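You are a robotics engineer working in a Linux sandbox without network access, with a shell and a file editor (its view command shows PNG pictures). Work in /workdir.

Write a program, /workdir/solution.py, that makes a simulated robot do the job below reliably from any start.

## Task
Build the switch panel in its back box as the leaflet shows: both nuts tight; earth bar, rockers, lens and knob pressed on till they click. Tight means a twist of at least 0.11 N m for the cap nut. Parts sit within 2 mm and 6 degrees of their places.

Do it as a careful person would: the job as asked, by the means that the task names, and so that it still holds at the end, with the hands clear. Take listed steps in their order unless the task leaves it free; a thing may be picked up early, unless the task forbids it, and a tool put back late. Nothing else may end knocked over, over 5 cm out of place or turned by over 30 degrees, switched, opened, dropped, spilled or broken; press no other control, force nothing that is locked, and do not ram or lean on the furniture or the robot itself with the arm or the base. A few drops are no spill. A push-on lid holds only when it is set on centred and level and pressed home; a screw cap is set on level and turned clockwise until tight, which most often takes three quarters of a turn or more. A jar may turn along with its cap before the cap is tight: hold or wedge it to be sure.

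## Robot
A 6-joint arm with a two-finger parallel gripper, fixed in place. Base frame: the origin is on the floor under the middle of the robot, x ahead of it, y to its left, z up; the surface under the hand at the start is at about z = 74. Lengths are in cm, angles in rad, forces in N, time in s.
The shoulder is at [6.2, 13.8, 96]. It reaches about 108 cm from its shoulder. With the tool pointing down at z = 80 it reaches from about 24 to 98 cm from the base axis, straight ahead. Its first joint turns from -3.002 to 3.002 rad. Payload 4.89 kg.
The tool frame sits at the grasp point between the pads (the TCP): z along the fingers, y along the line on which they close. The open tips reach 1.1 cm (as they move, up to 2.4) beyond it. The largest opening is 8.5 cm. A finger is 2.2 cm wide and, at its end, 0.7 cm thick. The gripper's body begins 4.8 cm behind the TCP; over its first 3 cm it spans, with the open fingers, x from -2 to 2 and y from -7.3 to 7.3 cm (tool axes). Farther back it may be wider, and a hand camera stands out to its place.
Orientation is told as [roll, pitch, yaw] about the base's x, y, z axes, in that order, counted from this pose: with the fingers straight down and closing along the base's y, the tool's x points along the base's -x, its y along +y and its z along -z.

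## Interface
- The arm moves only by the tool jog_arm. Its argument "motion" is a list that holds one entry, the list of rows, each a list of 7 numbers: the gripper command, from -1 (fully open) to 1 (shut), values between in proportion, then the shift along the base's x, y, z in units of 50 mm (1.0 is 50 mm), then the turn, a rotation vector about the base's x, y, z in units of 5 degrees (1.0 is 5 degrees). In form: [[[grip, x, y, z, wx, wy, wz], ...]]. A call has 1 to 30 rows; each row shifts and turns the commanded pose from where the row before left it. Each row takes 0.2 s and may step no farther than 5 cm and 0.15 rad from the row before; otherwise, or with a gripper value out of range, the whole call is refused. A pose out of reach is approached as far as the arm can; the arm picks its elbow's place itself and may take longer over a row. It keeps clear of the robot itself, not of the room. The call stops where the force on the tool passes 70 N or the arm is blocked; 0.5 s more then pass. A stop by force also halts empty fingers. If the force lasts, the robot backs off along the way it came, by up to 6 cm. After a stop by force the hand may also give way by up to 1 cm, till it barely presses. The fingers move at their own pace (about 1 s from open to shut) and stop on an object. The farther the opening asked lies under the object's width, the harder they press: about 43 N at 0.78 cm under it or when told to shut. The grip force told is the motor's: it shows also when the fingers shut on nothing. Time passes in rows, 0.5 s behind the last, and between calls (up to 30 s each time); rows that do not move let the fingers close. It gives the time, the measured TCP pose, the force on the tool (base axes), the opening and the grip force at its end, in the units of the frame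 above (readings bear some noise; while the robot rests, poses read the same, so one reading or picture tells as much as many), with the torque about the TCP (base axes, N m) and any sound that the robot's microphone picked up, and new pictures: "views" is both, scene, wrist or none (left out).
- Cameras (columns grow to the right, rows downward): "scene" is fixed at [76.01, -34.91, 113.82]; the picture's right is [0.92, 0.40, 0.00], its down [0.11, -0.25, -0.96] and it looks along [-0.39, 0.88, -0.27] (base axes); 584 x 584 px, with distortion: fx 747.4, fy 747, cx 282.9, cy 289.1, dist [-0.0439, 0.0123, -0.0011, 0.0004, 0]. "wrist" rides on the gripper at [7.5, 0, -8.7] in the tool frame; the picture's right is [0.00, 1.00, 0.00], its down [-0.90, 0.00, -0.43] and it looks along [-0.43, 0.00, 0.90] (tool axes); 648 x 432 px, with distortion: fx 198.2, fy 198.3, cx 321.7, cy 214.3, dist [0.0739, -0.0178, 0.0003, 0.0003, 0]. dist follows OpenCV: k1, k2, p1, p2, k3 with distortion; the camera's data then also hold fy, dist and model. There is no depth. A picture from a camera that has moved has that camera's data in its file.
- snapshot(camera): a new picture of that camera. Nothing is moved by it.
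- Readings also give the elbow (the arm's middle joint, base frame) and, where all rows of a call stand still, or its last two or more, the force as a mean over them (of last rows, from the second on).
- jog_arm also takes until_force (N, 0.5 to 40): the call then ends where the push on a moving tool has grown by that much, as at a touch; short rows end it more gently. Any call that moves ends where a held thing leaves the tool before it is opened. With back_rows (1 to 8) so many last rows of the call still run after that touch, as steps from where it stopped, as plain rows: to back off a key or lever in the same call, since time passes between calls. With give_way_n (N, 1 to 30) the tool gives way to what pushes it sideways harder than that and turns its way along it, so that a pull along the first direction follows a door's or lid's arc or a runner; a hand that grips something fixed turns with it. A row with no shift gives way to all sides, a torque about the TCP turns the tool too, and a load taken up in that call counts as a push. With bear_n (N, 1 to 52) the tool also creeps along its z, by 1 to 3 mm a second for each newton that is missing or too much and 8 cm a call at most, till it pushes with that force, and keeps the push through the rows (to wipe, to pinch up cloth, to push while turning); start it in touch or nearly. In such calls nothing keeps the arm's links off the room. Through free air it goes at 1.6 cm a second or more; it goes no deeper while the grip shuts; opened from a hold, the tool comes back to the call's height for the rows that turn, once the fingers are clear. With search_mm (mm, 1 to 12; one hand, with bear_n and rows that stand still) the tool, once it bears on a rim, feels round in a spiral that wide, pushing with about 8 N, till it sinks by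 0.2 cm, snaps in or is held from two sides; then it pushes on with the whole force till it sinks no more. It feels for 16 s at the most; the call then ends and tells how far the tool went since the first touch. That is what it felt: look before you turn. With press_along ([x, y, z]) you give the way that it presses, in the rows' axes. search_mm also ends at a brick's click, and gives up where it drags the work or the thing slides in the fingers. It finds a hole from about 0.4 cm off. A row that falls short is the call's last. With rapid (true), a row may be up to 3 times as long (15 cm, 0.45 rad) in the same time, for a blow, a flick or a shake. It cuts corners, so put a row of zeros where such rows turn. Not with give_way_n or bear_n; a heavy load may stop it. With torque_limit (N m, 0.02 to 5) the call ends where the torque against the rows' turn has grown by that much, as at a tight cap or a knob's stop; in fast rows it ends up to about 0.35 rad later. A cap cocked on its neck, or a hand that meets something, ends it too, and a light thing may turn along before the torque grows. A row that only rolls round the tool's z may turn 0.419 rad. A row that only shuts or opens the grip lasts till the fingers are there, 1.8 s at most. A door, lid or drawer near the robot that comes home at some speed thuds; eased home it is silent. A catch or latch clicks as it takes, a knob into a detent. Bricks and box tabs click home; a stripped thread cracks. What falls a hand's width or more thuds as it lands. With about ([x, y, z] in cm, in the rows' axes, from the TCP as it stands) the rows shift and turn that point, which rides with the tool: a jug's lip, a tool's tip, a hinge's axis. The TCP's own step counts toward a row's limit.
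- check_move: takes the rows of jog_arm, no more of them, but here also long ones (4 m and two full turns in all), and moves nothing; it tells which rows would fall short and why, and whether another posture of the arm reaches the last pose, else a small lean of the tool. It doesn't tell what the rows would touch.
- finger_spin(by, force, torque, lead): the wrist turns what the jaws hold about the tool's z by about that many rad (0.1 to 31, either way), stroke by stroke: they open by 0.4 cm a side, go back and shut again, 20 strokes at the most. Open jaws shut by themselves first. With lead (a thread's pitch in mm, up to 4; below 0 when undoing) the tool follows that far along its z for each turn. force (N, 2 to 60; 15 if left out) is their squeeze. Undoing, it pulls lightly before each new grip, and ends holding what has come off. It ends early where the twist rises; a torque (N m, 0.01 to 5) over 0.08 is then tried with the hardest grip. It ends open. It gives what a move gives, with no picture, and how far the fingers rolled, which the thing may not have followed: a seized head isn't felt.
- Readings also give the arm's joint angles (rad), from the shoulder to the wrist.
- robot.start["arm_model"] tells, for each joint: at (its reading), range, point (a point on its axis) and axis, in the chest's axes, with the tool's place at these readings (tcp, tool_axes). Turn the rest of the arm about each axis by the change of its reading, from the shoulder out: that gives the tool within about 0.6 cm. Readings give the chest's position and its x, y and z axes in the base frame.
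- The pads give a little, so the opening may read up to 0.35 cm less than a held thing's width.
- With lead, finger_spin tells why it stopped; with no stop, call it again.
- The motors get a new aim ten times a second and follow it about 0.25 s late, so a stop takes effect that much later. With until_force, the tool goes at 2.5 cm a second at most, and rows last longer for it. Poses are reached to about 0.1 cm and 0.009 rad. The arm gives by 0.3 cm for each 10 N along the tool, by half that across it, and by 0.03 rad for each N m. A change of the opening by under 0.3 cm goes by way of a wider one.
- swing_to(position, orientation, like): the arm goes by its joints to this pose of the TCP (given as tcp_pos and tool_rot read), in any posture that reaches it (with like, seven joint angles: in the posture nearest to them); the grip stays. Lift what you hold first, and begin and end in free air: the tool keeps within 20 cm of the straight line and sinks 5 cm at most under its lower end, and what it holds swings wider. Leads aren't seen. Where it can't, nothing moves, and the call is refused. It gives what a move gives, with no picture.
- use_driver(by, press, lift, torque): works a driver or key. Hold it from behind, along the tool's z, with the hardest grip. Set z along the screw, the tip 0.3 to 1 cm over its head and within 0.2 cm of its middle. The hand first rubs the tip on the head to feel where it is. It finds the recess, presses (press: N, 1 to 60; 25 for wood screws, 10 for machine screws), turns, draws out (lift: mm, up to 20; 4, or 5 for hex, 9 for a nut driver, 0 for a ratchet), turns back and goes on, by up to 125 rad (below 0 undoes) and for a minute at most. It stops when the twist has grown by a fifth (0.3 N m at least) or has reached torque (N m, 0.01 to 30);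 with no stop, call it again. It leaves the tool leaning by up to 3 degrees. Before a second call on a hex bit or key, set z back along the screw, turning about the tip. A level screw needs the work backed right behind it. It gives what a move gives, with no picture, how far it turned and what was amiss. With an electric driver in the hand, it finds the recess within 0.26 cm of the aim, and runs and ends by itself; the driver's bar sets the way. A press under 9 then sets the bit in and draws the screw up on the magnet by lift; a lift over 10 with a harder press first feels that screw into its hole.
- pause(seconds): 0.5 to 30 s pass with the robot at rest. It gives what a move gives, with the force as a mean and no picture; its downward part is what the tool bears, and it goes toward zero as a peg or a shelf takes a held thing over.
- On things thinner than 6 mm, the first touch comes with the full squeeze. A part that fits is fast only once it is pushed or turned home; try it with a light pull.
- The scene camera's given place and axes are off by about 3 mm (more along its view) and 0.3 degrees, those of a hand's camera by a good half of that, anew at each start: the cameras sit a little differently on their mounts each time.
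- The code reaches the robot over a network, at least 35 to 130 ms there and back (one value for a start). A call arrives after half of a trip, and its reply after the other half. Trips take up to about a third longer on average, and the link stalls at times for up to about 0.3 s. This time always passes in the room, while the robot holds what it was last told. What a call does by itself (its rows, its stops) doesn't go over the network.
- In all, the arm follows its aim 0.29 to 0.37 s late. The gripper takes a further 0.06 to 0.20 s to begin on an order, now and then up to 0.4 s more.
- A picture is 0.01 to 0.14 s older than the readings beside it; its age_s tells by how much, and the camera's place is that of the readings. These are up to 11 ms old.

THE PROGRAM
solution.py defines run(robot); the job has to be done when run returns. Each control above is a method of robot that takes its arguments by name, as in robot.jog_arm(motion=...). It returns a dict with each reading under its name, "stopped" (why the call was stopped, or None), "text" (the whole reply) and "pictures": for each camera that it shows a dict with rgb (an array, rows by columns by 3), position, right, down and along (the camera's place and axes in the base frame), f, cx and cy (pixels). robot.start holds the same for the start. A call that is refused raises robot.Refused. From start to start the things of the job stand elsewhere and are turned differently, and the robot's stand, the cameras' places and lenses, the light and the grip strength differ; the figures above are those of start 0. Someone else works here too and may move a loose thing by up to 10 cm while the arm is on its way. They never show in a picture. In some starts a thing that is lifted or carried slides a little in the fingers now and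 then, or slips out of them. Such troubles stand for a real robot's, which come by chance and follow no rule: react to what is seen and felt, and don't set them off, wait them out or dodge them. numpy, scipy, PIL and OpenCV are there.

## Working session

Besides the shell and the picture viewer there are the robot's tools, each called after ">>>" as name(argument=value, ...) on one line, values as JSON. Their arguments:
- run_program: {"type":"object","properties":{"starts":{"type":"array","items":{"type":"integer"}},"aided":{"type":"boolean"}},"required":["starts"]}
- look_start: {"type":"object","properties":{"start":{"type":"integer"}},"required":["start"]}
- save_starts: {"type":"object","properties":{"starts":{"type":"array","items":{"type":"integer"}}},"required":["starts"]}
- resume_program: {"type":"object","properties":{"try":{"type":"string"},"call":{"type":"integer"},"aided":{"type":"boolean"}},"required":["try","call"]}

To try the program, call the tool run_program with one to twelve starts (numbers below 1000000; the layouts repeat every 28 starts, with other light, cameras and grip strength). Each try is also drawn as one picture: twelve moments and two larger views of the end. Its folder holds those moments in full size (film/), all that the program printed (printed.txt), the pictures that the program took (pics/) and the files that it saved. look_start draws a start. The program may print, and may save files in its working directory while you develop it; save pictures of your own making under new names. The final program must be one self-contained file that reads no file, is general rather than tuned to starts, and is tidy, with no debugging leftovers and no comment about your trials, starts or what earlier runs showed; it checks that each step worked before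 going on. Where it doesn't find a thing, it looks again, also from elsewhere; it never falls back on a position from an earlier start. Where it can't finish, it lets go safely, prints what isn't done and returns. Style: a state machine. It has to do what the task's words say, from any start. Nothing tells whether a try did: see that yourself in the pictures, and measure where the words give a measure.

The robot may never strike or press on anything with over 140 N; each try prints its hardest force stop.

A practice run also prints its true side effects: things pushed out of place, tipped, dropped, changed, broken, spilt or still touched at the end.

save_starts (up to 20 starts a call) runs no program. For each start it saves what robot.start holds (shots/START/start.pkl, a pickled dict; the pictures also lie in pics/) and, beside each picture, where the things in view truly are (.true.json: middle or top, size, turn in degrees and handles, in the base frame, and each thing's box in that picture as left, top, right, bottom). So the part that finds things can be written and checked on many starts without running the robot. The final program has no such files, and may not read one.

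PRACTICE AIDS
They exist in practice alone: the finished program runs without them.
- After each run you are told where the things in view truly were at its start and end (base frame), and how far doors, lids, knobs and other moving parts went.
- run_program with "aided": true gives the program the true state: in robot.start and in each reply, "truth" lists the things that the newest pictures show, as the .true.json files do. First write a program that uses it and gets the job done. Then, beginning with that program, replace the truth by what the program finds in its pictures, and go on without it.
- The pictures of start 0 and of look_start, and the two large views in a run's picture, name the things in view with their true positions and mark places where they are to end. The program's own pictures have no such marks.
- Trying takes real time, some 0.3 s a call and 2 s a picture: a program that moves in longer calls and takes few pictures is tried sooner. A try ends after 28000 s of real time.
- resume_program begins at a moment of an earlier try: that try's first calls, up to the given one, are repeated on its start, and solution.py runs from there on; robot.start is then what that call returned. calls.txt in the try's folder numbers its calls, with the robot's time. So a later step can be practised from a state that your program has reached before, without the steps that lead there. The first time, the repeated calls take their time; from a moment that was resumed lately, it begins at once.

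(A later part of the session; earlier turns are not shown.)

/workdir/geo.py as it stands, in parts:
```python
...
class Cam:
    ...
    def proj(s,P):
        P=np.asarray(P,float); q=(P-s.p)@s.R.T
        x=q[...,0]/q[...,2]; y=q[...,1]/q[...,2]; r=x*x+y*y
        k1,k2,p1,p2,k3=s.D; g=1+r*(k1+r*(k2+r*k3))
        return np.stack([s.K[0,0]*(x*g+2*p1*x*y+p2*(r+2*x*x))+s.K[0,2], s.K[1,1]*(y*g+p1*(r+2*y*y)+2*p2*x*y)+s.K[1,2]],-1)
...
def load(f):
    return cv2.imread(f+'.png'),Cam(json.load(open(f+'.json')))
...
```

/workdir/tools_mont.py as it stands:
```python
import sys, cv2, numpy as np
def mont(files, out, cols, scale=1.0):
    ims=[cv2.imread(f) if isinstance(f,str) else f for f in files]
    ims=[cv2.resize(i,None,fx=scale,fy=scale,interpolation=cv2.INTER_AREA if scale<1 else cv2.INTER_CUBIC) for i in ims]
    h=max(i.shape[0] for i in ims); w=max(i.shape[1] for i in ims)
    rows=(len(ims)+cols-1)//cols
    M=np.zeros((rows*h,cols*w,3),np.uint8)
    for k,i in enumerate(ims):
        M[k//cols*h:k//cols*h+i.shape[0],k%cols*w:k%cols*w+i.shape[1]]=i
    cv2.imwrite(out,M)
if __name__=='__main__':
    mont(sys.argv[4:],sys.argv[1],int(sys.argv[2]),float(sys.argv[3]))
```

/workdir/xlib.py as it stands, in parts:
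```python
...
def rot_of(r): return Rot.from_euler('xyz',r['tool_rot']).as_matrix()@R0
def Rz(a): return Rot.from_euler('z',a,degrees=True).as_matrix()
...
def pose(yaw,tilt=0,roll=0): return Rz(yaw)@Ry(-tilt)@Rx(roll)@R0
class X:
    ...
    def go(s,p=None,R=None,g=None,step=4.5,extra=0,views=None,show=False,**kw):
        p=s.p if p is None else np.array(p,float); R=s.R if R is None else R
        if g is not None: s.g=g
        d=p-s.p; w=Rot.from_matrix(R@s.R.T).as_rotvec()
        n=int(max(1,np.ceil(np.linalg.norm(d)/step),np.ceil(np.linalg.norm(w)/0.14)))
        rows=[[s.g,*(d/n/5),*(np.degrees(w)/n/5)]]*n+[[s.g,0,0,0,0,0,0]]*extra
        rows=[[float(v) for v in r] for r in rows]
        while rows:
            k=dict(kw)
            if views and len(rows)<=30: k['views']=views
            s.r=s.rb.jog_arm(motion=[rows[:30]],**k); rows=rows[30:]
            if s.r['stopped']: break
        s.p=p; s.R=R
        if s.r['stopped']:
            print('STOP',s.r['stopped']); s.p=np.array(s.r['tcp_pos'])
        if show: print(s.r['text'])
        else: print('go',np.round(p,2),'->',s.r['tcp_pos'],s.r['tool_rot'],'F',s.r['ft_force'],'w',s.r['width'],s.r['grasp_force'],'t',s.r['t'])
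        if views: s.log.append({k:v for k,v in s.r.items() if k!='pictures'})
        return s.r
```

```bash
cd /workdir; cut -c1-110 runs/005_start0/printed.txt | sed -n 1,62p; ls runs/005_start0/pics | grep png | tr '\n' ' '; cat > tmp/mos.py <<'E'
import sys; sys.path.insert(0,'.')
from geo import *
import glob
fs=sorted(glob.glob('runs/005_start0/pics/*_wrist.png'))[1:12]
u=np.array([.7071,-.7071,0]); v=np.array([.7071,.7071,0]); z=np.array([0,0,1.])
o=np.array([50.57,76.07,74.6]); up=v*.5+z*.866
k=45
A,S=np.meshgrid(np.arange(-22,22,1/k),np.arange(32,-1,-1/k))
P=o+A[...,None]*u+S[...,None]*up
best=np.zeros(A.shape); out=np.zeros(A.shape+(3,),np.uint8)
for f in fs:
    im,c=load(f[:-4]); uv=c.proj(P).astype(np.float32)
    q=(P-c.p)@c.R.T
    ok=(uv[...,0]>0)&(uv[...,0]<647)&(uv[...,1]>0)&(uv[...,1]<240)&(q[...,2]>0)&(np.hypot(q[...,0],q[...,1])/q[...,2]<1.8)
    w=ok/np.linalg.norm(q,axis=-1)
    m=w>best; best[m]=w[m]; out[m]=cv2.remap(im,uv[...,0],uv[...,1],cv2.INTER_CUBIC)[m]
cv2.imwrite('tmp/m.png',out)
E
python3 tmp/mos.py
```

```text
go [ 32.34  59.34 102.  ] -> [32.14, 59.36, 101.91] [0.002, 0.002, 0.784] F [0.2, -0.3, -0.7] w 8.53 0.0 t 3.5
go [49.04 74.54 90.86] -> [49.2, 74.64, 90.74] [-0.002, -0.956, 0.784] F [0.4, -0.8, -0.6] w 8.53 0.0 t 5.5
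go [42.77 88.07 86.74] -> [42.81, 87.89, 86.46] [-0.002, -0.962, 0.784] F [0.8, -0.3, 0.4] w 8.53 0.1 t 7.6
go [52.67 78.17 86.74] -> [52.63, 78.06, 86.6] [-0.002, -0.962, 0.784] F [0.0, 0.0, 0.3] w 8.53 0.0 t 9.7
go [62.57 68.27 86.74] -> [62.48, 67.99, 86.74] [-0.002, -0.962, 0.784] F [0.1, -0.4, -0.6] w 8.53 0.1 t 11.8
go [66.46 70.74 94.54] -> [66.35, 70.54, 94.44] [-0.002, -0.962, 0.784] F [-0.2, -0.3, 0.0] w 8.53 0.1 t 13.6
go [59.39 77.82 94.54] -> [59.38, 77.85, 94.44] [-0.002, -0.962, 0.784] F [0.3, 0.5, 0.0] w 8.53 0.0 t 15.5
go [52.32 84.89 94.54] -> [52.33, 84.69, 94.47] [-0.002, -0.962, 0.784] F [0.5, 0.1, -0.6] w 8.53 0.0 t 17.4
go [45.24 91.96 94.54] -> [45.25, 91.93, 94.61] [-0.002, -0.962, 0.784] F [-0.4, -0.4, 0.2] w 8.53 0.1 t 19.2
go [ 48.07  94.79 101.46] -> [47.93, 94.62, 101.25] [-0.002, -0.962, 0.784] F [1.2, -0.5, -0.1] w 8.53 0.0 t 2
go [ 55.14  87.72 101.46] -> [54.99, 87.66, 101.49] [-0.002, -0.962, 0.784] F [0.0, 0.3, 0.2] w 8.53 0.1 t 22.
go [ 62.22  80.64 101.46] -> [62.12, 80.53, 101.47] [-0.002, -0.962, 0.784] F [-0.5, 1.3, -0.2] w 8.53 0.0 t 2
go [ 69.29  73.57 101.46] -> [69.32, 73.39, 101.59] [-0.002, -0.962, 0.784] F [-0.7, 0.1, 0.2] w 8.53 0.1 t 26
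go [49.07 74.57 98.92] -> [49.12, 74.41, 98.75] [-0.002, -0.963, 0.783] F [-0.2, 0.2, -0.1] w 8.53 0.1 t 28.2
go [38. 65. 90.] -> [37.82, 64.93, 89.94] [0.0, -0.005, 0.782] F [0.7, 0.4, 0.8] w 8.53 0.1 t 30.2
go [38. 65. 84.] -> [37.91, 64.99, 83.88] [-0.002, 0.002, 0.782] F [-0.6, 0.1, 0.4] w 8.53 0.0 t 31.3
go [14.1 67.8 84. ] -> [14.16, 68.02, 83.98] [0.003, -0.002, 0.209] F [-0.8, -0.3, 0.4] w 8.53 0.1 t 33.3
go [15.08 68.01 80.3 ] -> [15.1, 68.07, 80.26] [-0.002, 0.002, 0.212] F [-0.4, -0.4, 0.1] w 8.53 0.1 t 34.7
go [15.08 68.01 84.  ] -> [15.05, 68.08, 83.97] [0.0, 0.002, 0.212] F [-0.2, -0.4, -0.1] w 8.53 0.0 t 35.6
go [14.1 67.8 84. ] -> [14.09, 67.77, 83.96] [0.0, 0.001, 0.993] F [-0.1, -0.2, -0.2] w 8.53 0.1 t 37.5
go [16.82 71.99 80.3 ] -> [16.83, 72.06, 80.23] [0.0, 0.002, 0.991] F [-0.9, 0.2, 1.1] w 8.53 0.0 t 39.1
go [16.82 71.99 84.  ] -> [16.82, 72.04, 83.97] [0.0, 0.0, 0.991] F [-0.3, 0.8, -0.2] w 8.53 0.1 t 40.0
go [14.1 67.8 84. ] -> [14.1, 67.81, 83.92] [0.0, -0.004, 2.562] F [-0.6, -0.9, 0.1] w 8.53 0.0 t 43.0
go [13.26 68.34 80.3 ] -> [13.34, 68.27, 80.28] [0.0, -0.003, 2.561] F [0.7, 0.3, 0.6] w 8.53 0.1 t 44.5
go [13.26 68.34 84.  ] -> [13.31, 68.37, 83.91] [-0.002, 0.0, 2.564] F [0.7, 0.5, -0.7] w 8.53 0.1 t 45.3
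go [21.1 73.5 84. ] -> [21.04, 73.58, 84.01] [-0.002, 0.003, -0.033] F [-0.3, 1.1, 0.1] w 8.53 0.2 t 49.8
go [22.1  73.47 80.3 ] -> [22.08, 73.57, 80.31] [-0.002, 0.004, -0.03] F [-0.2, -0.3, 0.3] w 8.53 0.0 t 51.2
go [22.1  73.47 84.  ] -> [22.11, 73.43, 84.1] [0.0, 0.002, -0.03] F [0.6, -0.1, -0.3] w 8.53 0.2 t 52.1
go [21.1 73.5 84. ] -> [21.02, 73.56, 84.01] [0.0, 0.002, 0.754] F [0.5, 0.2, -0.2] w 8.53 0.1 t 54.0
go [24.76 76.91 80.3 ] -> [24.71, 77.03, 80.23] [0.0, 0.003, 0.752] F [0.3, -0.1, 0.2] w 8.53 0.1 t 55.6
go [24.76 76.91 84.  ] -> [24.69, 76.85, 83.84] [0.0, 0.002, 0.752] F [-0.1, -0.6, -0.2] w 8.53 0.1 t 56.5
go [21.1 73.5 84. ] -> [21.13, 73.49, 83.97] [0.0, -0.002, 2.323] F [-0.2, 1.1, -0.6] w 8.53 0.0 t 59.5
go [20.42 74.23 80.3 ] -> [20.44, 74.16, 80.23] [0.0, -0.002, 2.32] F [-0.3, -0.2, -0.6] w 8.53 0.2 t 61.0
go [20.42 74.23 84.  ] -> [20.52, 74.17, 83.88] [-0.002, -0.002, 2.32] F [0.2, -0.7, -0.2] w 8.53 0.1 t 61.9
go [25.4 80.5 84. ] -> [25.36, 80.53, 83.98] [-0.004, -0.004, 0.194] F [0.4, -0.3, 0.6] w 8.53 0.0 t 65.9
go [26.38 80.69 80.3 ] -> [26.34, 80.61, 80.43] [0.002, 0.0, 0.196] F [0.1, -0.8, 0.2] w 8.53 0.0 t 67.3
go [26.38 80.69 84.  ] -> [26.27, 80.56, 84.04] [0.002, 0.0, 0.196] F [0.2, -0.3, 0.0] w 8.53 0.0 t 68.2
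go [25.4 80.5 84. ] -> [25.33, 80.46, 83.98] [0.003, 0.0, 0.975] F [-0.9, 0.0, 0.1] w 8.53 0.1 t 70.0
go [28.2  84.65 80.3 ] -> [28.23, 84.72, 80.37] [0.002, 0.0, 0.974] F [0.2, 1.0, 0.3] w 8.53 0.1 t 71.7
go [28.2  84.65 84.  ] -> [28.41, 84.67, 84.03] [0.003, -0.002, 0.974] F [0.0, -0.2, 0.5] w 8.53 0.1 t 72.6
go [25.4 80.5 84. ] -> [25.43, 80.41, 83.95] [-0.003, -0.002, 2.548] F [0.6, 0.4, 0.2] w 8.53 0.1 t 75.6
go [24.57 81.06 80.3 ] -> [24.61, 80.95, 80.08] [-0.002, -0.002, 2.547] F [-0.1, 0.3, -0.1] w 8.53 0.0 t 77.1
go [24.57 81.06 84.  ] -> [24.63, 81.04, 83.92] [-0.003, -0.002, 2.547] F [-0.9, 0.7, 0.3] w 8.53 0.0 t 78.0
go [30.4 96.9 84. ] -> [27.72, 89.32, 83.92] [0.001, -0.007, 1.288] F [-0.1, -0.7, 0.4] w 8.53 0.1 t 80.6
go [35.34 97.68 80.3 ] -> [29.27, 89.22, 82.6] [-0.002, -0.011, 1.29] F [0.5, -0.4, -0.6] w 8.53 0.1 t 81.5
go [35.34 97.68 84.  ] -> [29.22, 89.06, 85.13] [0.002, -0.018, 1.288] F [0.7, 0.8, 0.1] w 8.53 0.1 t 82.3
go [30.4 96.9 84. ] -> [24.27, 88.25, 85.21] [-0.002, -0.014, 2.075] F [1.0, -1.1, -0.4] w 8.53 0.1 t 84.2
go [30.99 97.71 80.3 ] -> [24.73, 89.2, 81.42] [-0.002, -0.014, 2.073] F [0.7, 0.0, 0.1] w 8.53 0.0 t 85.6
go [30.99 97.71 84.  ] -> [24.9, 89.16, 85.04] [-0.002, -0.014, 2.073] F [-0.5, -0.2, -0.5] w 8.53 0.1 t 86.5
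go [30.4 96.9 84. ] -> [24.25, 88.31, 85.08] [0.0, -0.014, 2.857] F [0.1, -0.3, 0.1] w 8.53 0.1 t 88.4
go [30.24 97.89 80.3 ] -> [24.05, 89.31, 81.4] [0.0, -0.014, 2.856] F [-0.1, -0.6, -0.6] w 8.53 0.1 t 89.8
go [30.24 97.89 84.  ] -> [24.06, 89.28, 85.11] [-0.002, -0.014, 2.856] F [0.1, -0.7, -1.2] w 8.53 0.1 t 90.7
go [59.3 41.1 84. ] -> [53.13, 32.19, 85.19] [-0.002, -0.018, 1.29] F [0.1, 0.5, -0.4] w 8.53 0.0 t 94.5
go [60.29 41.26 80.3 ] -> [54.13, 32.58, 81.61] [-0.002, -0.019, 1.288] F [0.2, 0.5, -0.5] w 8.53 0.0 t 96.0
go [60.29 41.26 84.  ] -> [54.11, 32.59, 85.35] [-0.002, -0.019, 1.288] F [-0.9, -0.6, 0.3] w 8.53 0.0 t 96.9
go [59.3 41.1 84. ] -> [53.25, 32.37, 85.12] [-0.002, -0.019, 2.075] F [0.9, 0.3, -0.5] w 8.53 0.1 t 98.7
go [62.24 45.15 80.3 ] -> [56.08, 36.42, 81.35] [-0.002, -0.019, 2.075] F [0.4, 0.1, 0.6] w 8.53 0.1 t 100.4
go [62.24 45.15 84.  ] -> [56.02, 36.36, 85.09] [-0.003, -0.019, 2.075] F [0.0, 0.9, -0.1] w 8.53 0.1 t 101.2
go [59.3 41.1 84. ] -> [53.6, 32.98, 85.16] [0.005, -0.014, -2.85] F [0.7, 0.4, 0.5] w 8.53 0.1 t 104.1
go [58.49 41.69 80.3 ] -> [52.72, 33.45, 81.5] [0.005, -0.014, -2.852] F [1.0, -0.2, 0.2] w 8.53 0.0 t 105.6
go [58.49 41.69 84.  ] -> [52.65, 33.69, 85.13] [0.005, -0.013, -2.852] F [-0.6, -0.4, 0.8] w 8.53 0.0 t 106.4
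go [41.7 38.5 84. ] -> [35.86, 30.42, 85.12] [0.002, -0.017, 1.461] F [-0.5, -1.5, 0.1] w 8.53 0.1 t 110.1
000_scene.png 000_wrist.png 004_wrist.png 005_wrist.png 006_wrist.png 008_wrist.png 009_wrist.png 010_wrist.png 012_wrist.png 013_wrist.png 014_wrist.png 016_wrist.png 017_wrist.png 024_wrist.png 027_wrist.png 031_wrist.png 036_wrist.png 039_wrist.png 043_wrist.png 047_wrist.png 051_wrist.png 055_wrist.png 059_wrist.png 063_wrist.png 066_wrist.png 070_wrist.png 074_wrist.png 078_wrist.png 082_wrist.png 085_wrist.png 089_wrist.png 093_wrist.png 096_wrist.png 100_wrist.png 104_wrist.png 107_wrist.png 111_wrist.png 114_wrist.png 118_wrist.png 121_wrist.png 
```

View /workdir/tmp/m.png

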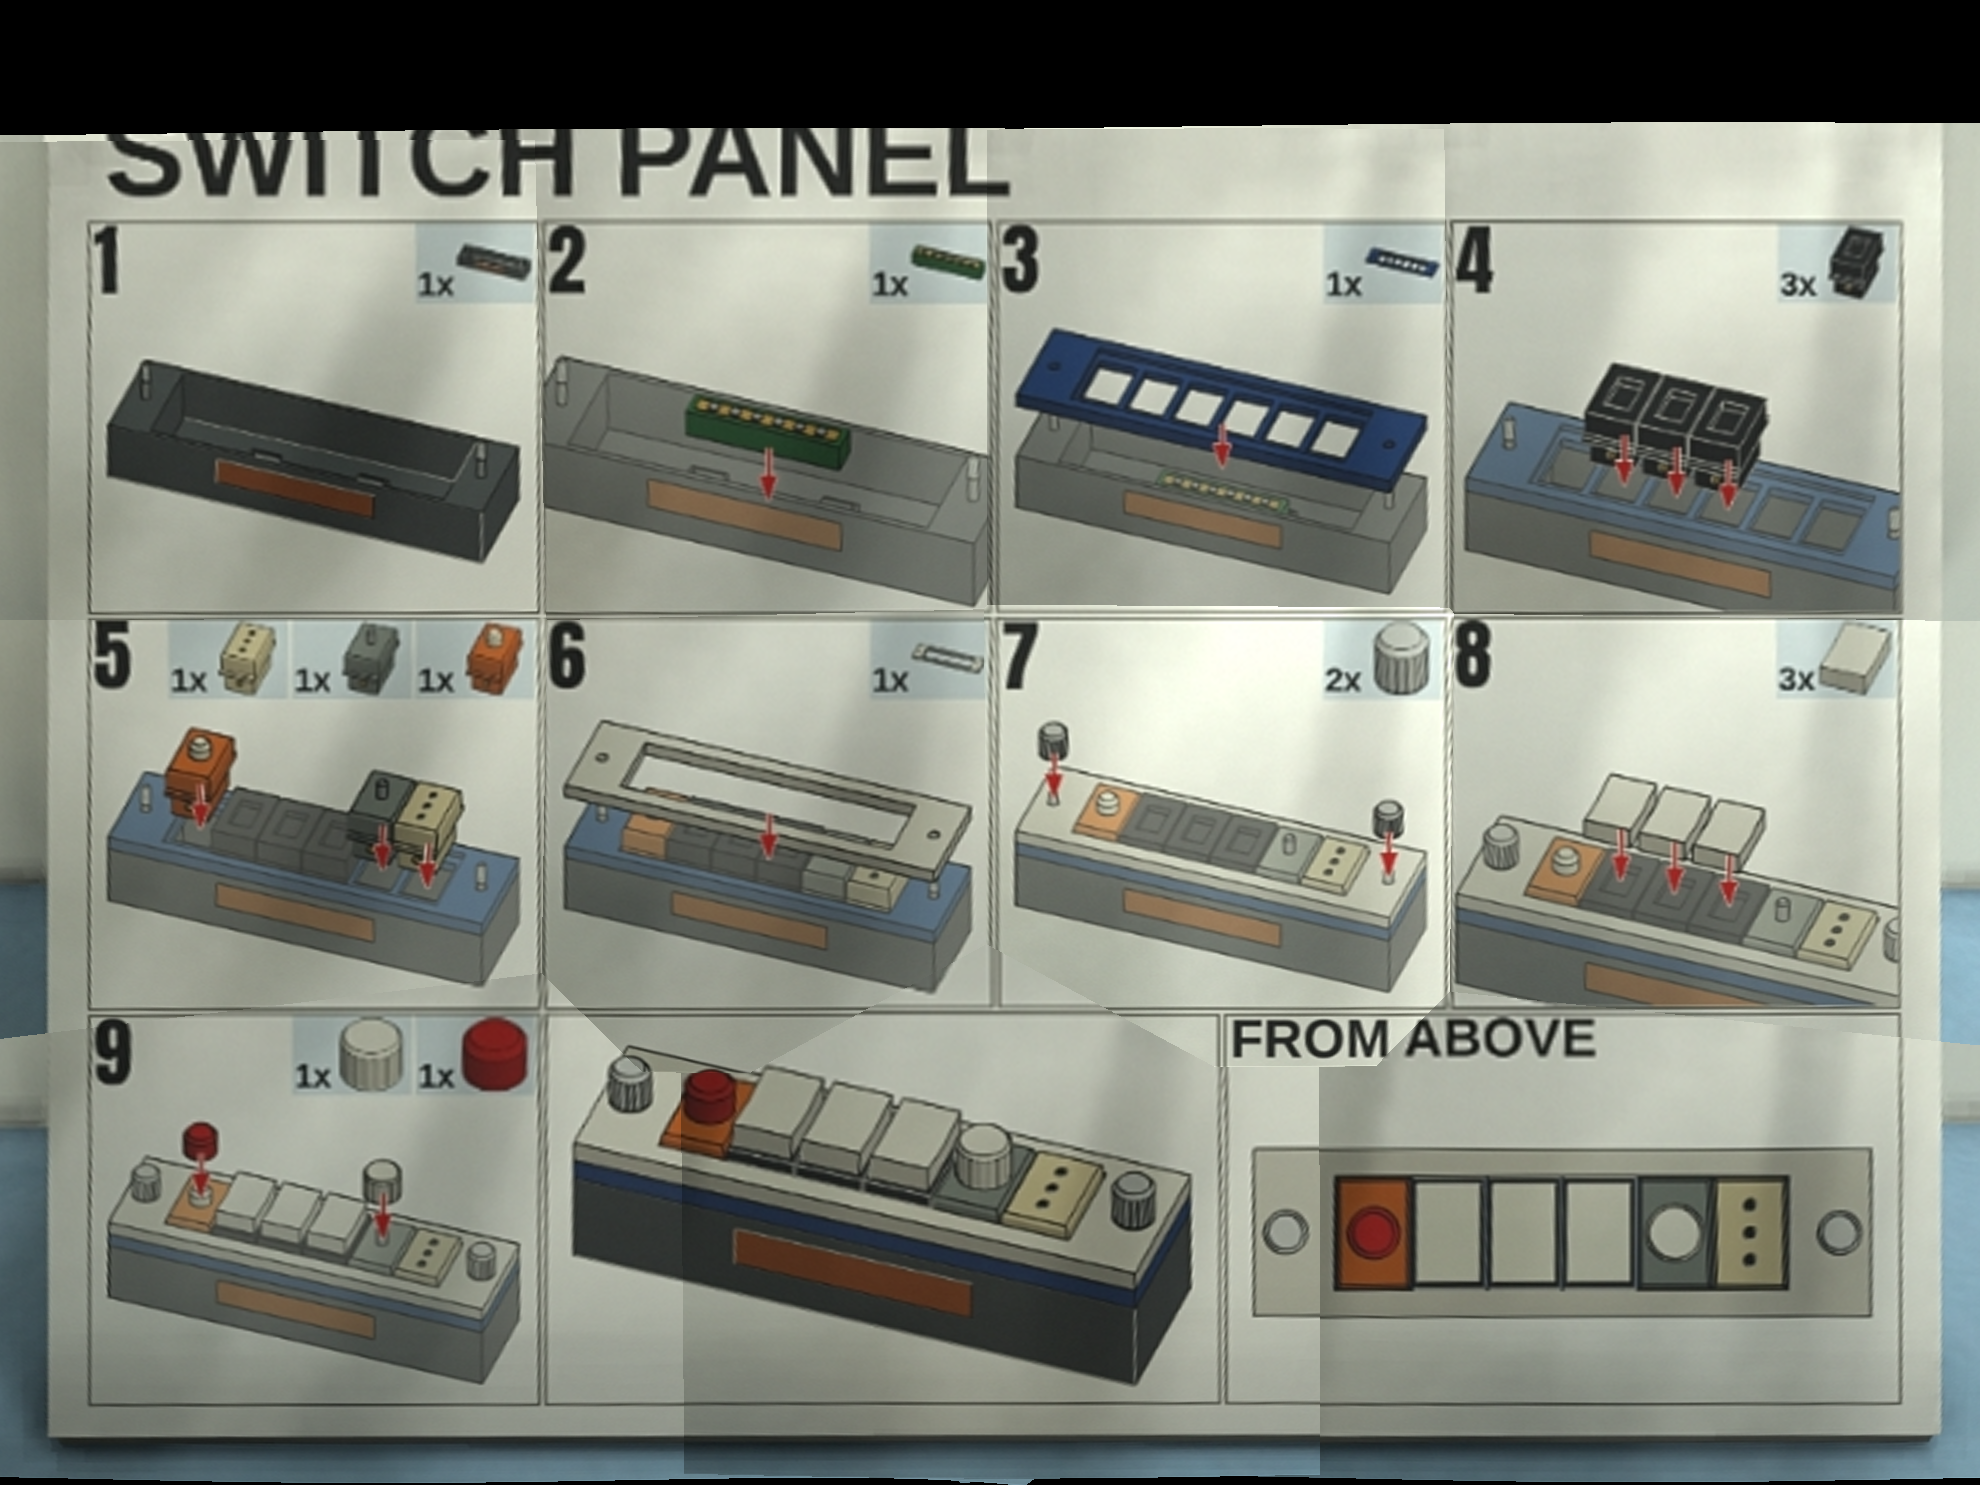

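```bash
cd /workdir; cat > tmp/crop.py <<'E'
import sys; sys.path.insert(0,'.')
from geo import *
from tools_mont import mont
import glob
T=json.load(open('shots/0/pics/000_scene.true.json'))['things']
fs=sorted(glob.glob('runs/005_start0/pics/*_wrist.png'))[12:]
ims=[]
for name in ['switch module','lamp module','outlet module','dimmer module','cap nut','rocker','lamp lens','dimmer knob','earth bar']:
    L=[]
    for t in T:
        if t['name']!=name: continue
        for f in fs:
            im,c=load(f[:-4]); P=np.array(t['centre']); q=c.R@(P-c.p)
            if q[2]<3: continue
            uv=c.proj(P)
            if 30<uv[0]<620 and 20<uv[1]<330 and np.hypot(*q[:2])/q[2]<1.5: L.append((np.linalg.norm(q),f,uv,t))
    L.sort(key=lambda a:a[0])
    for d,f,uv,t in (L[:4]+L[:4]+L[:4])[:4]:
        im=cv2.imread(f); r=int(198/d*max(t['size'])*0.9)+10
        ims.append(cv2.resize(cv2.getRectSubPix(im,(2*r,2*r),tuple(uv)),(310,310),interpolation=cv2.INTER_CUBIC))
mont(ims,'tmp/m.png',6)
E
python3 tmp/crop.py; python3 - <<'E'
import json,numpy as np
for s in range(28):
    T=json.load(open(f'/workdir/shots/{s}/pics/000_scene.true.json'))['things']
    print(s,[(t['name'][:6],round(float(np.hypot(*t['centre'][:2])),1)) for t in T if np.hypot(*t['centre'][:2])>91], 'min',min(round(float(np.hypot(*t['centre'][:2])),1) for t in T))
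E
```

```text
0 [('dimmer', 101.6)] min 56.8
1 [] min 53.4
2 [] min 56.3
3 [('switch', 92.2)] min 56.0
4 [] min 50.8
5 [('switch', 103.6), ('dimmer', 95.5), ('rocker', 95.9)] min 60.4
6 [('lamp m', 91.0), ('outlet', 99.4), ('cover ', 94.9), ('earth ', 99.6), ('rocker', 92.4)] min 67.6
7 [('lamp m', 94.8), ('switch', 97.9), ('cover ', 93.5)] min 65.7
8 [('switch', 100.9), ('outlet', 93.3)] min 58.1
9 [('switch', 91.3), ('switch', 100.8), ('cap nu', 92.2)] min 60.5
10 [('lamp m', 96.9), ('dimmer', 91.0)] min 55.0
11 [('switch', 99.2), ('dimmer', 91.4)] min 63.5
12 [('switch', 94.2)] min 55.6
13 [('switch', 96.8), ('dimmer', 94.9)] min 63.3
14 [('switch', 91.7), ('dimmer', 92.5)] min 59.2
15 [('switch', 96.5)] min 53.1
16 [] min 50.5
17 [('outlet', 98.4)] min 51.7
18 [] min 51.7
19 [('lamp m', 104.9), ('switch', 95.2), ('outlet', 91.7), ('rocker', 94.3)] min 59.4
20 [('switch', 97.5)] min 56.6
21 [('lamp m', 97.0), ('switch', 92.1), ('cover ', 95.0), ('earth ', 97.2)] min 67.3
22 [('switch', 92.0), ('cap nu', 95.1), ('rocker', 91.3)] min 55.1
23 [('lamp m', 98.8), ('cover ', 94.9), ('earth ', 93.9), ('rocker', 96.9)] min 69.4
24 [('dimmer', 92.0), ('lamp l', 95.0)] min 56.1
25 [('outlet', 99.0), ('cap nu', 93.4)] min 64.1
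26 [] min 59.8
27 [('lamp m', 92.0), ('outlet', 95.3), ('cover ', 93.3), ('cap nu', 94.8), ('dimmer', 96.3)] min 68.2
```

View /workdir/tmp/m.png

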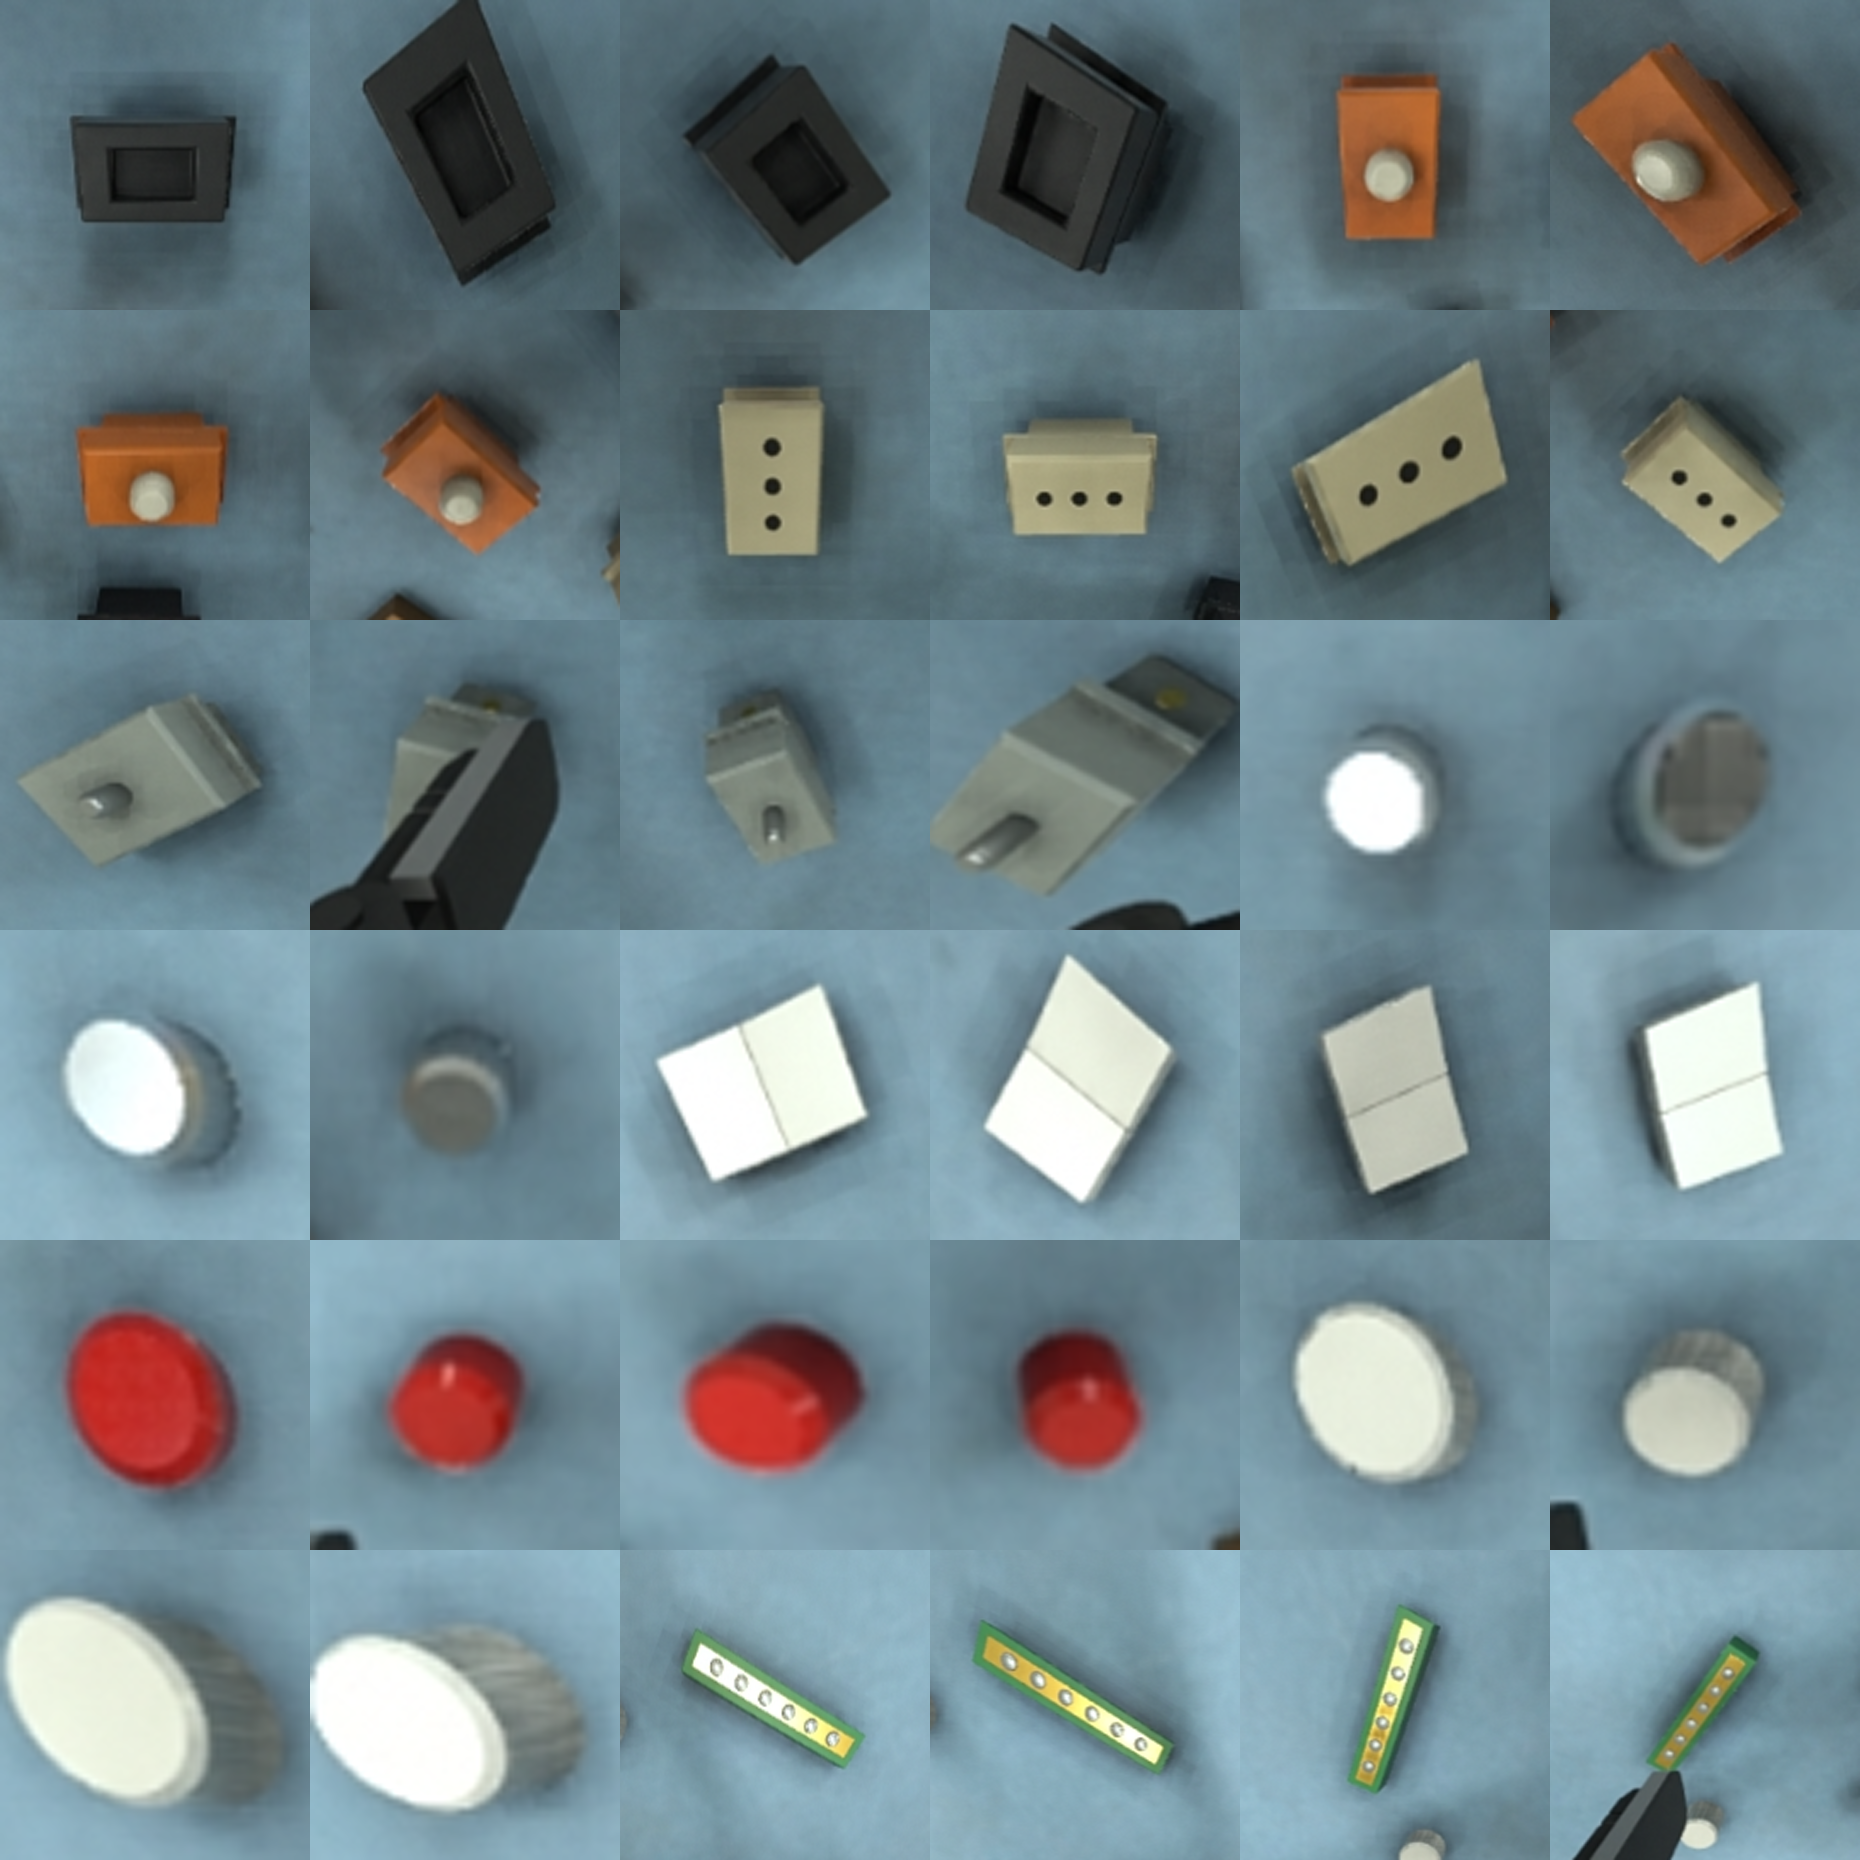

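```bash
cd /workdir; python3 - <<'E'
import re
s=open('xlib.py').read()
s=s.replace("        if s.r['stopped']:\n            print('STOP',s.r['stopped']); s.p=np.array(s.r['tcp_pos'])","        if s.r['stopped'] or np.linalg.norm(s.p-s.r['tcp_pos'])>0.8:\n            print('STOP',s.r['stopped'],s.r['text']); s.p=np.array(s.r['tcp_pos']); s.R=rot_of(s.r)")
s=s.replace("else: print('go',np.round(p,2),'->',s.r['tcp_pos'],","else: print('go',np.round(p,2),'err',np.round(s.r['tcp_pos']-p,2),")
open('xlib.py','w').write(s)
E
cat > x1.py <<'E'
def run(robot):
    x=X(robot)
    u=np.array([.7071,-.7071,0]); v=np.array([.7071,.7071,0]); z=np.array([0,0,1.])
    c=np.array([38.5,65.5,74.])
    x.go(c+z*20,pose(45),extra=2)
    x.go(c+z*12)
    for k in range(3): x.go(extra=3)
    for d in ([.05,0,0],[0,.05,0],[0,0,-.05]):
        for sg in (1,1,1,1,-1,-1,-1,-1): x.go(x.p+sg*np.array(d),extra=1)
    for k in range(6): x.go(x.p-z*.5)
    x.go(c+z*14)
    for g in (-1,-.75,-.5,-.25,0,.25,.5,.75,1): x.go(g=g,extra=2,views='both' if g in (-1,0,1) else 'wrist')
    x.go(g=-1)
    # box from all round
    for yaw,tilt in ((45,0),(90,0),(135,0),(180,0),(200,0),(135,0),(45,0),(0,0),(-45,0),(-90,0),(-45,0),(0,0),(45,0),(45,25),(45,45),(45,-20)):
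        x.go(c+z*(9 if abs(yaw-45)>100 else 8.5),pose(yaw,tilt),views='wrist',extra=1)
    x.go(c+z*12,pose(45))
    x.go(c+z*8+u*8+v*2,views='wrist',extra=1)
    x.go(c+z*8-u*8+v*2,views='wrist',extra=1)
    x.go(c+z*12)
    x.go(c+z*4.5-v*9,views='wrist',extra=1)
    x.go(c+z*4.5-v*9+u*7,views='wrist',extra=1)
    x.go(c+z*4.5-v*9-u*7,views='wrist',extra=1)
    x.go(c+z*12-v*9)
    x.go(c+z*12+v*11)
    x.go(c+z*6+v*11,views='wrist',extra=1)
    x.go(c+z*12+v*11)
    x.go(c+z*14)
    for p,yaws,h in (((43.8,45.2),(-1,89,44),76.6),((14.1,67.8),(57,-33,147),79.5),((21.1,73.5),(43,),80),((49.1,51.7),(20,),76.6),((54.6,56.1),(20,),76.6),((64.2,53.3),(20,),76.6),((66.7,46.8),(-9,60),76.6)):
        for yaw in yaws:
            f=Rz(yaw)@np.array([1.,0,0])
            x.go([x.p[0],x.p[1],88])
            x.go([p[0],p[1],88],pose(yaw))
            x.go(R=pose(yaw,35))
            x.go(np.array([p[0],p[1],h+.6])+f*1.0,views='wrist',extra=1)
            x.go([x.p[0],x.p[1],88],pose(yaw))
    pickle.dump(x.log,open('log.pkl','wb'))
E
cat xlib.py x1.py > solution.py
```

```text
(no output)
```

>>> run_program(starts=[0])

```text
start 0: the program ran to its end; ended at 206 s after 134 calls; force stops 0; side effects: none; picture: runs/006_start0/film.png
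truly, at the start (base frame, cm): module grid middle [31.2, 56.4, 74.4], turned -48.0 degrees; lamp module middle [21.1, 73.5, 76.1], turned 133.0 degrees; switch module middle [14.1, 67.8, 75.7], turned -123.0 degrees; switch module middle [16.5, 79.2, 75.7], turned -48.0 degrees; switch module middle [26.0, 51.3, 75.7], turned 67.0 degrees; dimmer module middle [30.4, 96.9, 76.2], turned -171.0 degrees; outlet module middle [25.4, 80.5, 75.7], turned -34.0 degrees; cover plate middle [45.8, 72.8, 74.4], turned -42.0 degrees; earth bar middle [66.7, 46.8, 74.7], turned -99.0 degrees; cap nut middle [59.3, 41.1, 74.8], turned 54.0 degrees; cap nut middle [49.1, 51.7, 74.8], turned 91.0 degrees; rocker middle [41.7, 38.5, 74.7], turned 76.0 degrees; rocker middle [55.9, 46.6, 74.7], turned -49.0 degrees; rocker middle [43.8, 45.2, 74.7], turned -1.0 degrees; lamp lens middle [54.6, 56.1, 74.6], turned 163.0 degrees; dimmer knob middle [64.2, 53.3, 74.7], turned 70.0 degrees
truly, at the end (base frame, cm): module grid middle [31.2, 56.4, 74.4], turned -48.0 degrees; lamp module middle [21.1, 73.5, 76.1], turned 133.0 degrees; switch module middle [14.1, 67.8, 75.7], turned -123.0 degrees; switch module middle [16.5, 79.2, 75.7], turned -48.0 degrees; switch module middle [26.0, 51.3, 75.7], turned 67.0 degrees; dimmer module middle [30.4, 96.9, 76.2], turned -171.0 degrees; outlet module middle [25.4, 80.5, 75.7], turned -34.0 degrees; cover plate middle [45.8, 72.8, 74.4], turned -42.0 degrees; earth bar middle [66.7, 46.8, 74.7], turned -99.0 degrees; cap nut middle [59.3, 41.1, 74.8], turned 54.0 degrees; cap nut middle [49.1, 51.7, 74.8], turned 91.0 degrees; rocker middle [41.7, 38.5, 74.7], turned 76.0 degrees; rocker middle [55.9, 46.6, 74.7], turned -49.0 degrees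; rocker middle [43.8, 45.2, 74.7], turned -1.0 degrees; lamp lens middle [54.6, 56.1, 74.6], turned 163.0 degrees; dimmer knob middle [64.2, 53.3, 74.7], turned 70.0 degrees
2, -0.002, 0.351] F [0.0, -0.3, -0.9] w 8.56 0.0 t 171.6
go [49.1 51.7 88. ] err [-0.16 -0.06 -0.01] [-0.002, -0.606, 0.353] F [-0.9, 0.4, 0.6] w 8.56 0.0 t 174.1
go [50.04 52.04 77.2 ] err [-0.17 -0.2   0.02] [0.016, -0.609, 0.344] F [-1.2, -1.9, 5.4] w 8.56 1.0 t 175.6
go [50.04 52.04 88.  ] err [-0.21 -0.07 -0.15] [0.0, -0.002, 0.346] F [-0.3, 0.2, -0.8] w 8.56 0.0 t 177.2
go [50.04 52.04 88.  ] err [-0.17 -0.06 -0.17] [0.0, -0.002, 0.346] F [0.7, -0.3, -0.6] w 8.56 0.1 t 178.1
go [54.6 56.1 88. ] err [-0.19 -0.16 -0.02] [-0.002, 0.0, 0.346] F [-0.5, -0.1, 1.3] w 8.56 0.1 t 179.1
go [54.6 56.1 88. ] err [-0.09 -0.07 -0.06] [0.004, -0.611, 0.347] F [0.6, -0.6, 0.9] w 8.56 0.1 t 180.8
go [55.54 56.44 77.2 ] err [-0.1  -0.26 -0.3 ] [0.001, -0.609, 0.348] F [1.0, -0.2, -0.4] w 8.56 0.0 t 182.2
go [55.54 56.44 88.  ] err [-0.16 -0.12 -0.16] [-0.005, 0.0, 0.349] F [0.1, -0.9, 0.0] w 8.56 0.1 t 183.9
go [55.54 56.44 88.  ] err [-0.13 -0.1  -0.18] [-0.005, 0.0, 0.349] F [0.1, -0.2, 0.0] w 8.56 0.0 t 184.8
go [64.2 53.3 88. ] err [-0.06 -0.26  0.03] [-0.003, 0.002, 0.349] F [0.1, -0.7, -0.7] w 8.56 0.1 t 186.0
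go [64.2 53.3 88. ] err [-0.14 -0.13 -0.04] [0.0, -0.609, 0.351] F [-0.4, -0.2, 0.8] w 8.56 0.1 t 187.7
go [65.14 53.64 77.2 ] err [-0.22  0.03  0.01] [-0.001, -0.607, 0.351] F [0.2, 0.1, 0.1] w 8.56 0.0 t 189.1
go [65.14 53.64 88.  ] err [-0.24 -0.14 -0.03] [0.0, -0.002, 0.349] F [-0.2, 1.0, -0.5] w 8.56 0.0 t 190.8
go [65.14 53.64 88.  ] err [-0.25 -0.16 -0.11] [0.0, -0.002, 0.349] F [-0.4, 0.2, -0.2] w 8.56 0.0 t 191.6
go [66.7 46.8 88. ] err [-0.08 -0.22 -0.24] [0.0, 0.007, -0.16] F [-0.8, 0.0, 0.1] w 8.56 0.0 t 193.1
go [66.7 46.8 88. ] err [-0.1  -0.15 -0.07] [0.004, -0.606, -0.159] F [-1.0, 0.3, -0.3] w 8.56 0.1 t 194.8
go [67.69 46.64 77.2 ] err [-0.23 -0.3  -0.07] [0.002, -0.606, -0.159] F [0.6, 0.3, -0.6] w 8.56 0.0 t 196.2
go [67.69 46.64 88.  ] err [-0.2  -0.29 -0.16] [0.004, 0.002, -0.159] F [-0.2, -0.1, 0.8] w 8.56 0.1 t 198.0
go [67.69 46.64 88.  ] err [-0.19 -0.28 -0.16] [0.004, 0.002, -0.159] F [0.1, 0.0, 0.4] w 8.56 0.1 t 198.9
go [66.7 46.8 88. ] err [-0.11 -0.19 -0.01] [0.0, 0.002, 1.049] F [1.0, 0.1, -0.5] w 8.56 0.1 t 201.3
go [66.7 46.8 88. ] err [-0.12 -0.15 -0.12] [0.004, -0.607, 1.042] F [0.3, 0.1, 0.1] w 8.56 0.1 t 203.0
go [67.2  47.67 77.2 ] err [-0.12  0.13 -0.03] [0.0, -0.611, 1.045] F [0.9, -0.7, -0.7] w 8.56 0.1 t 204.4
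go [67.2  47.67 88.  ] err [-0.16 -0.12 -0.05] [0.002, 0.0, 1.044] F [-0.6, 0.1, 0.9] w 8.56 0.0 t 206.2
```

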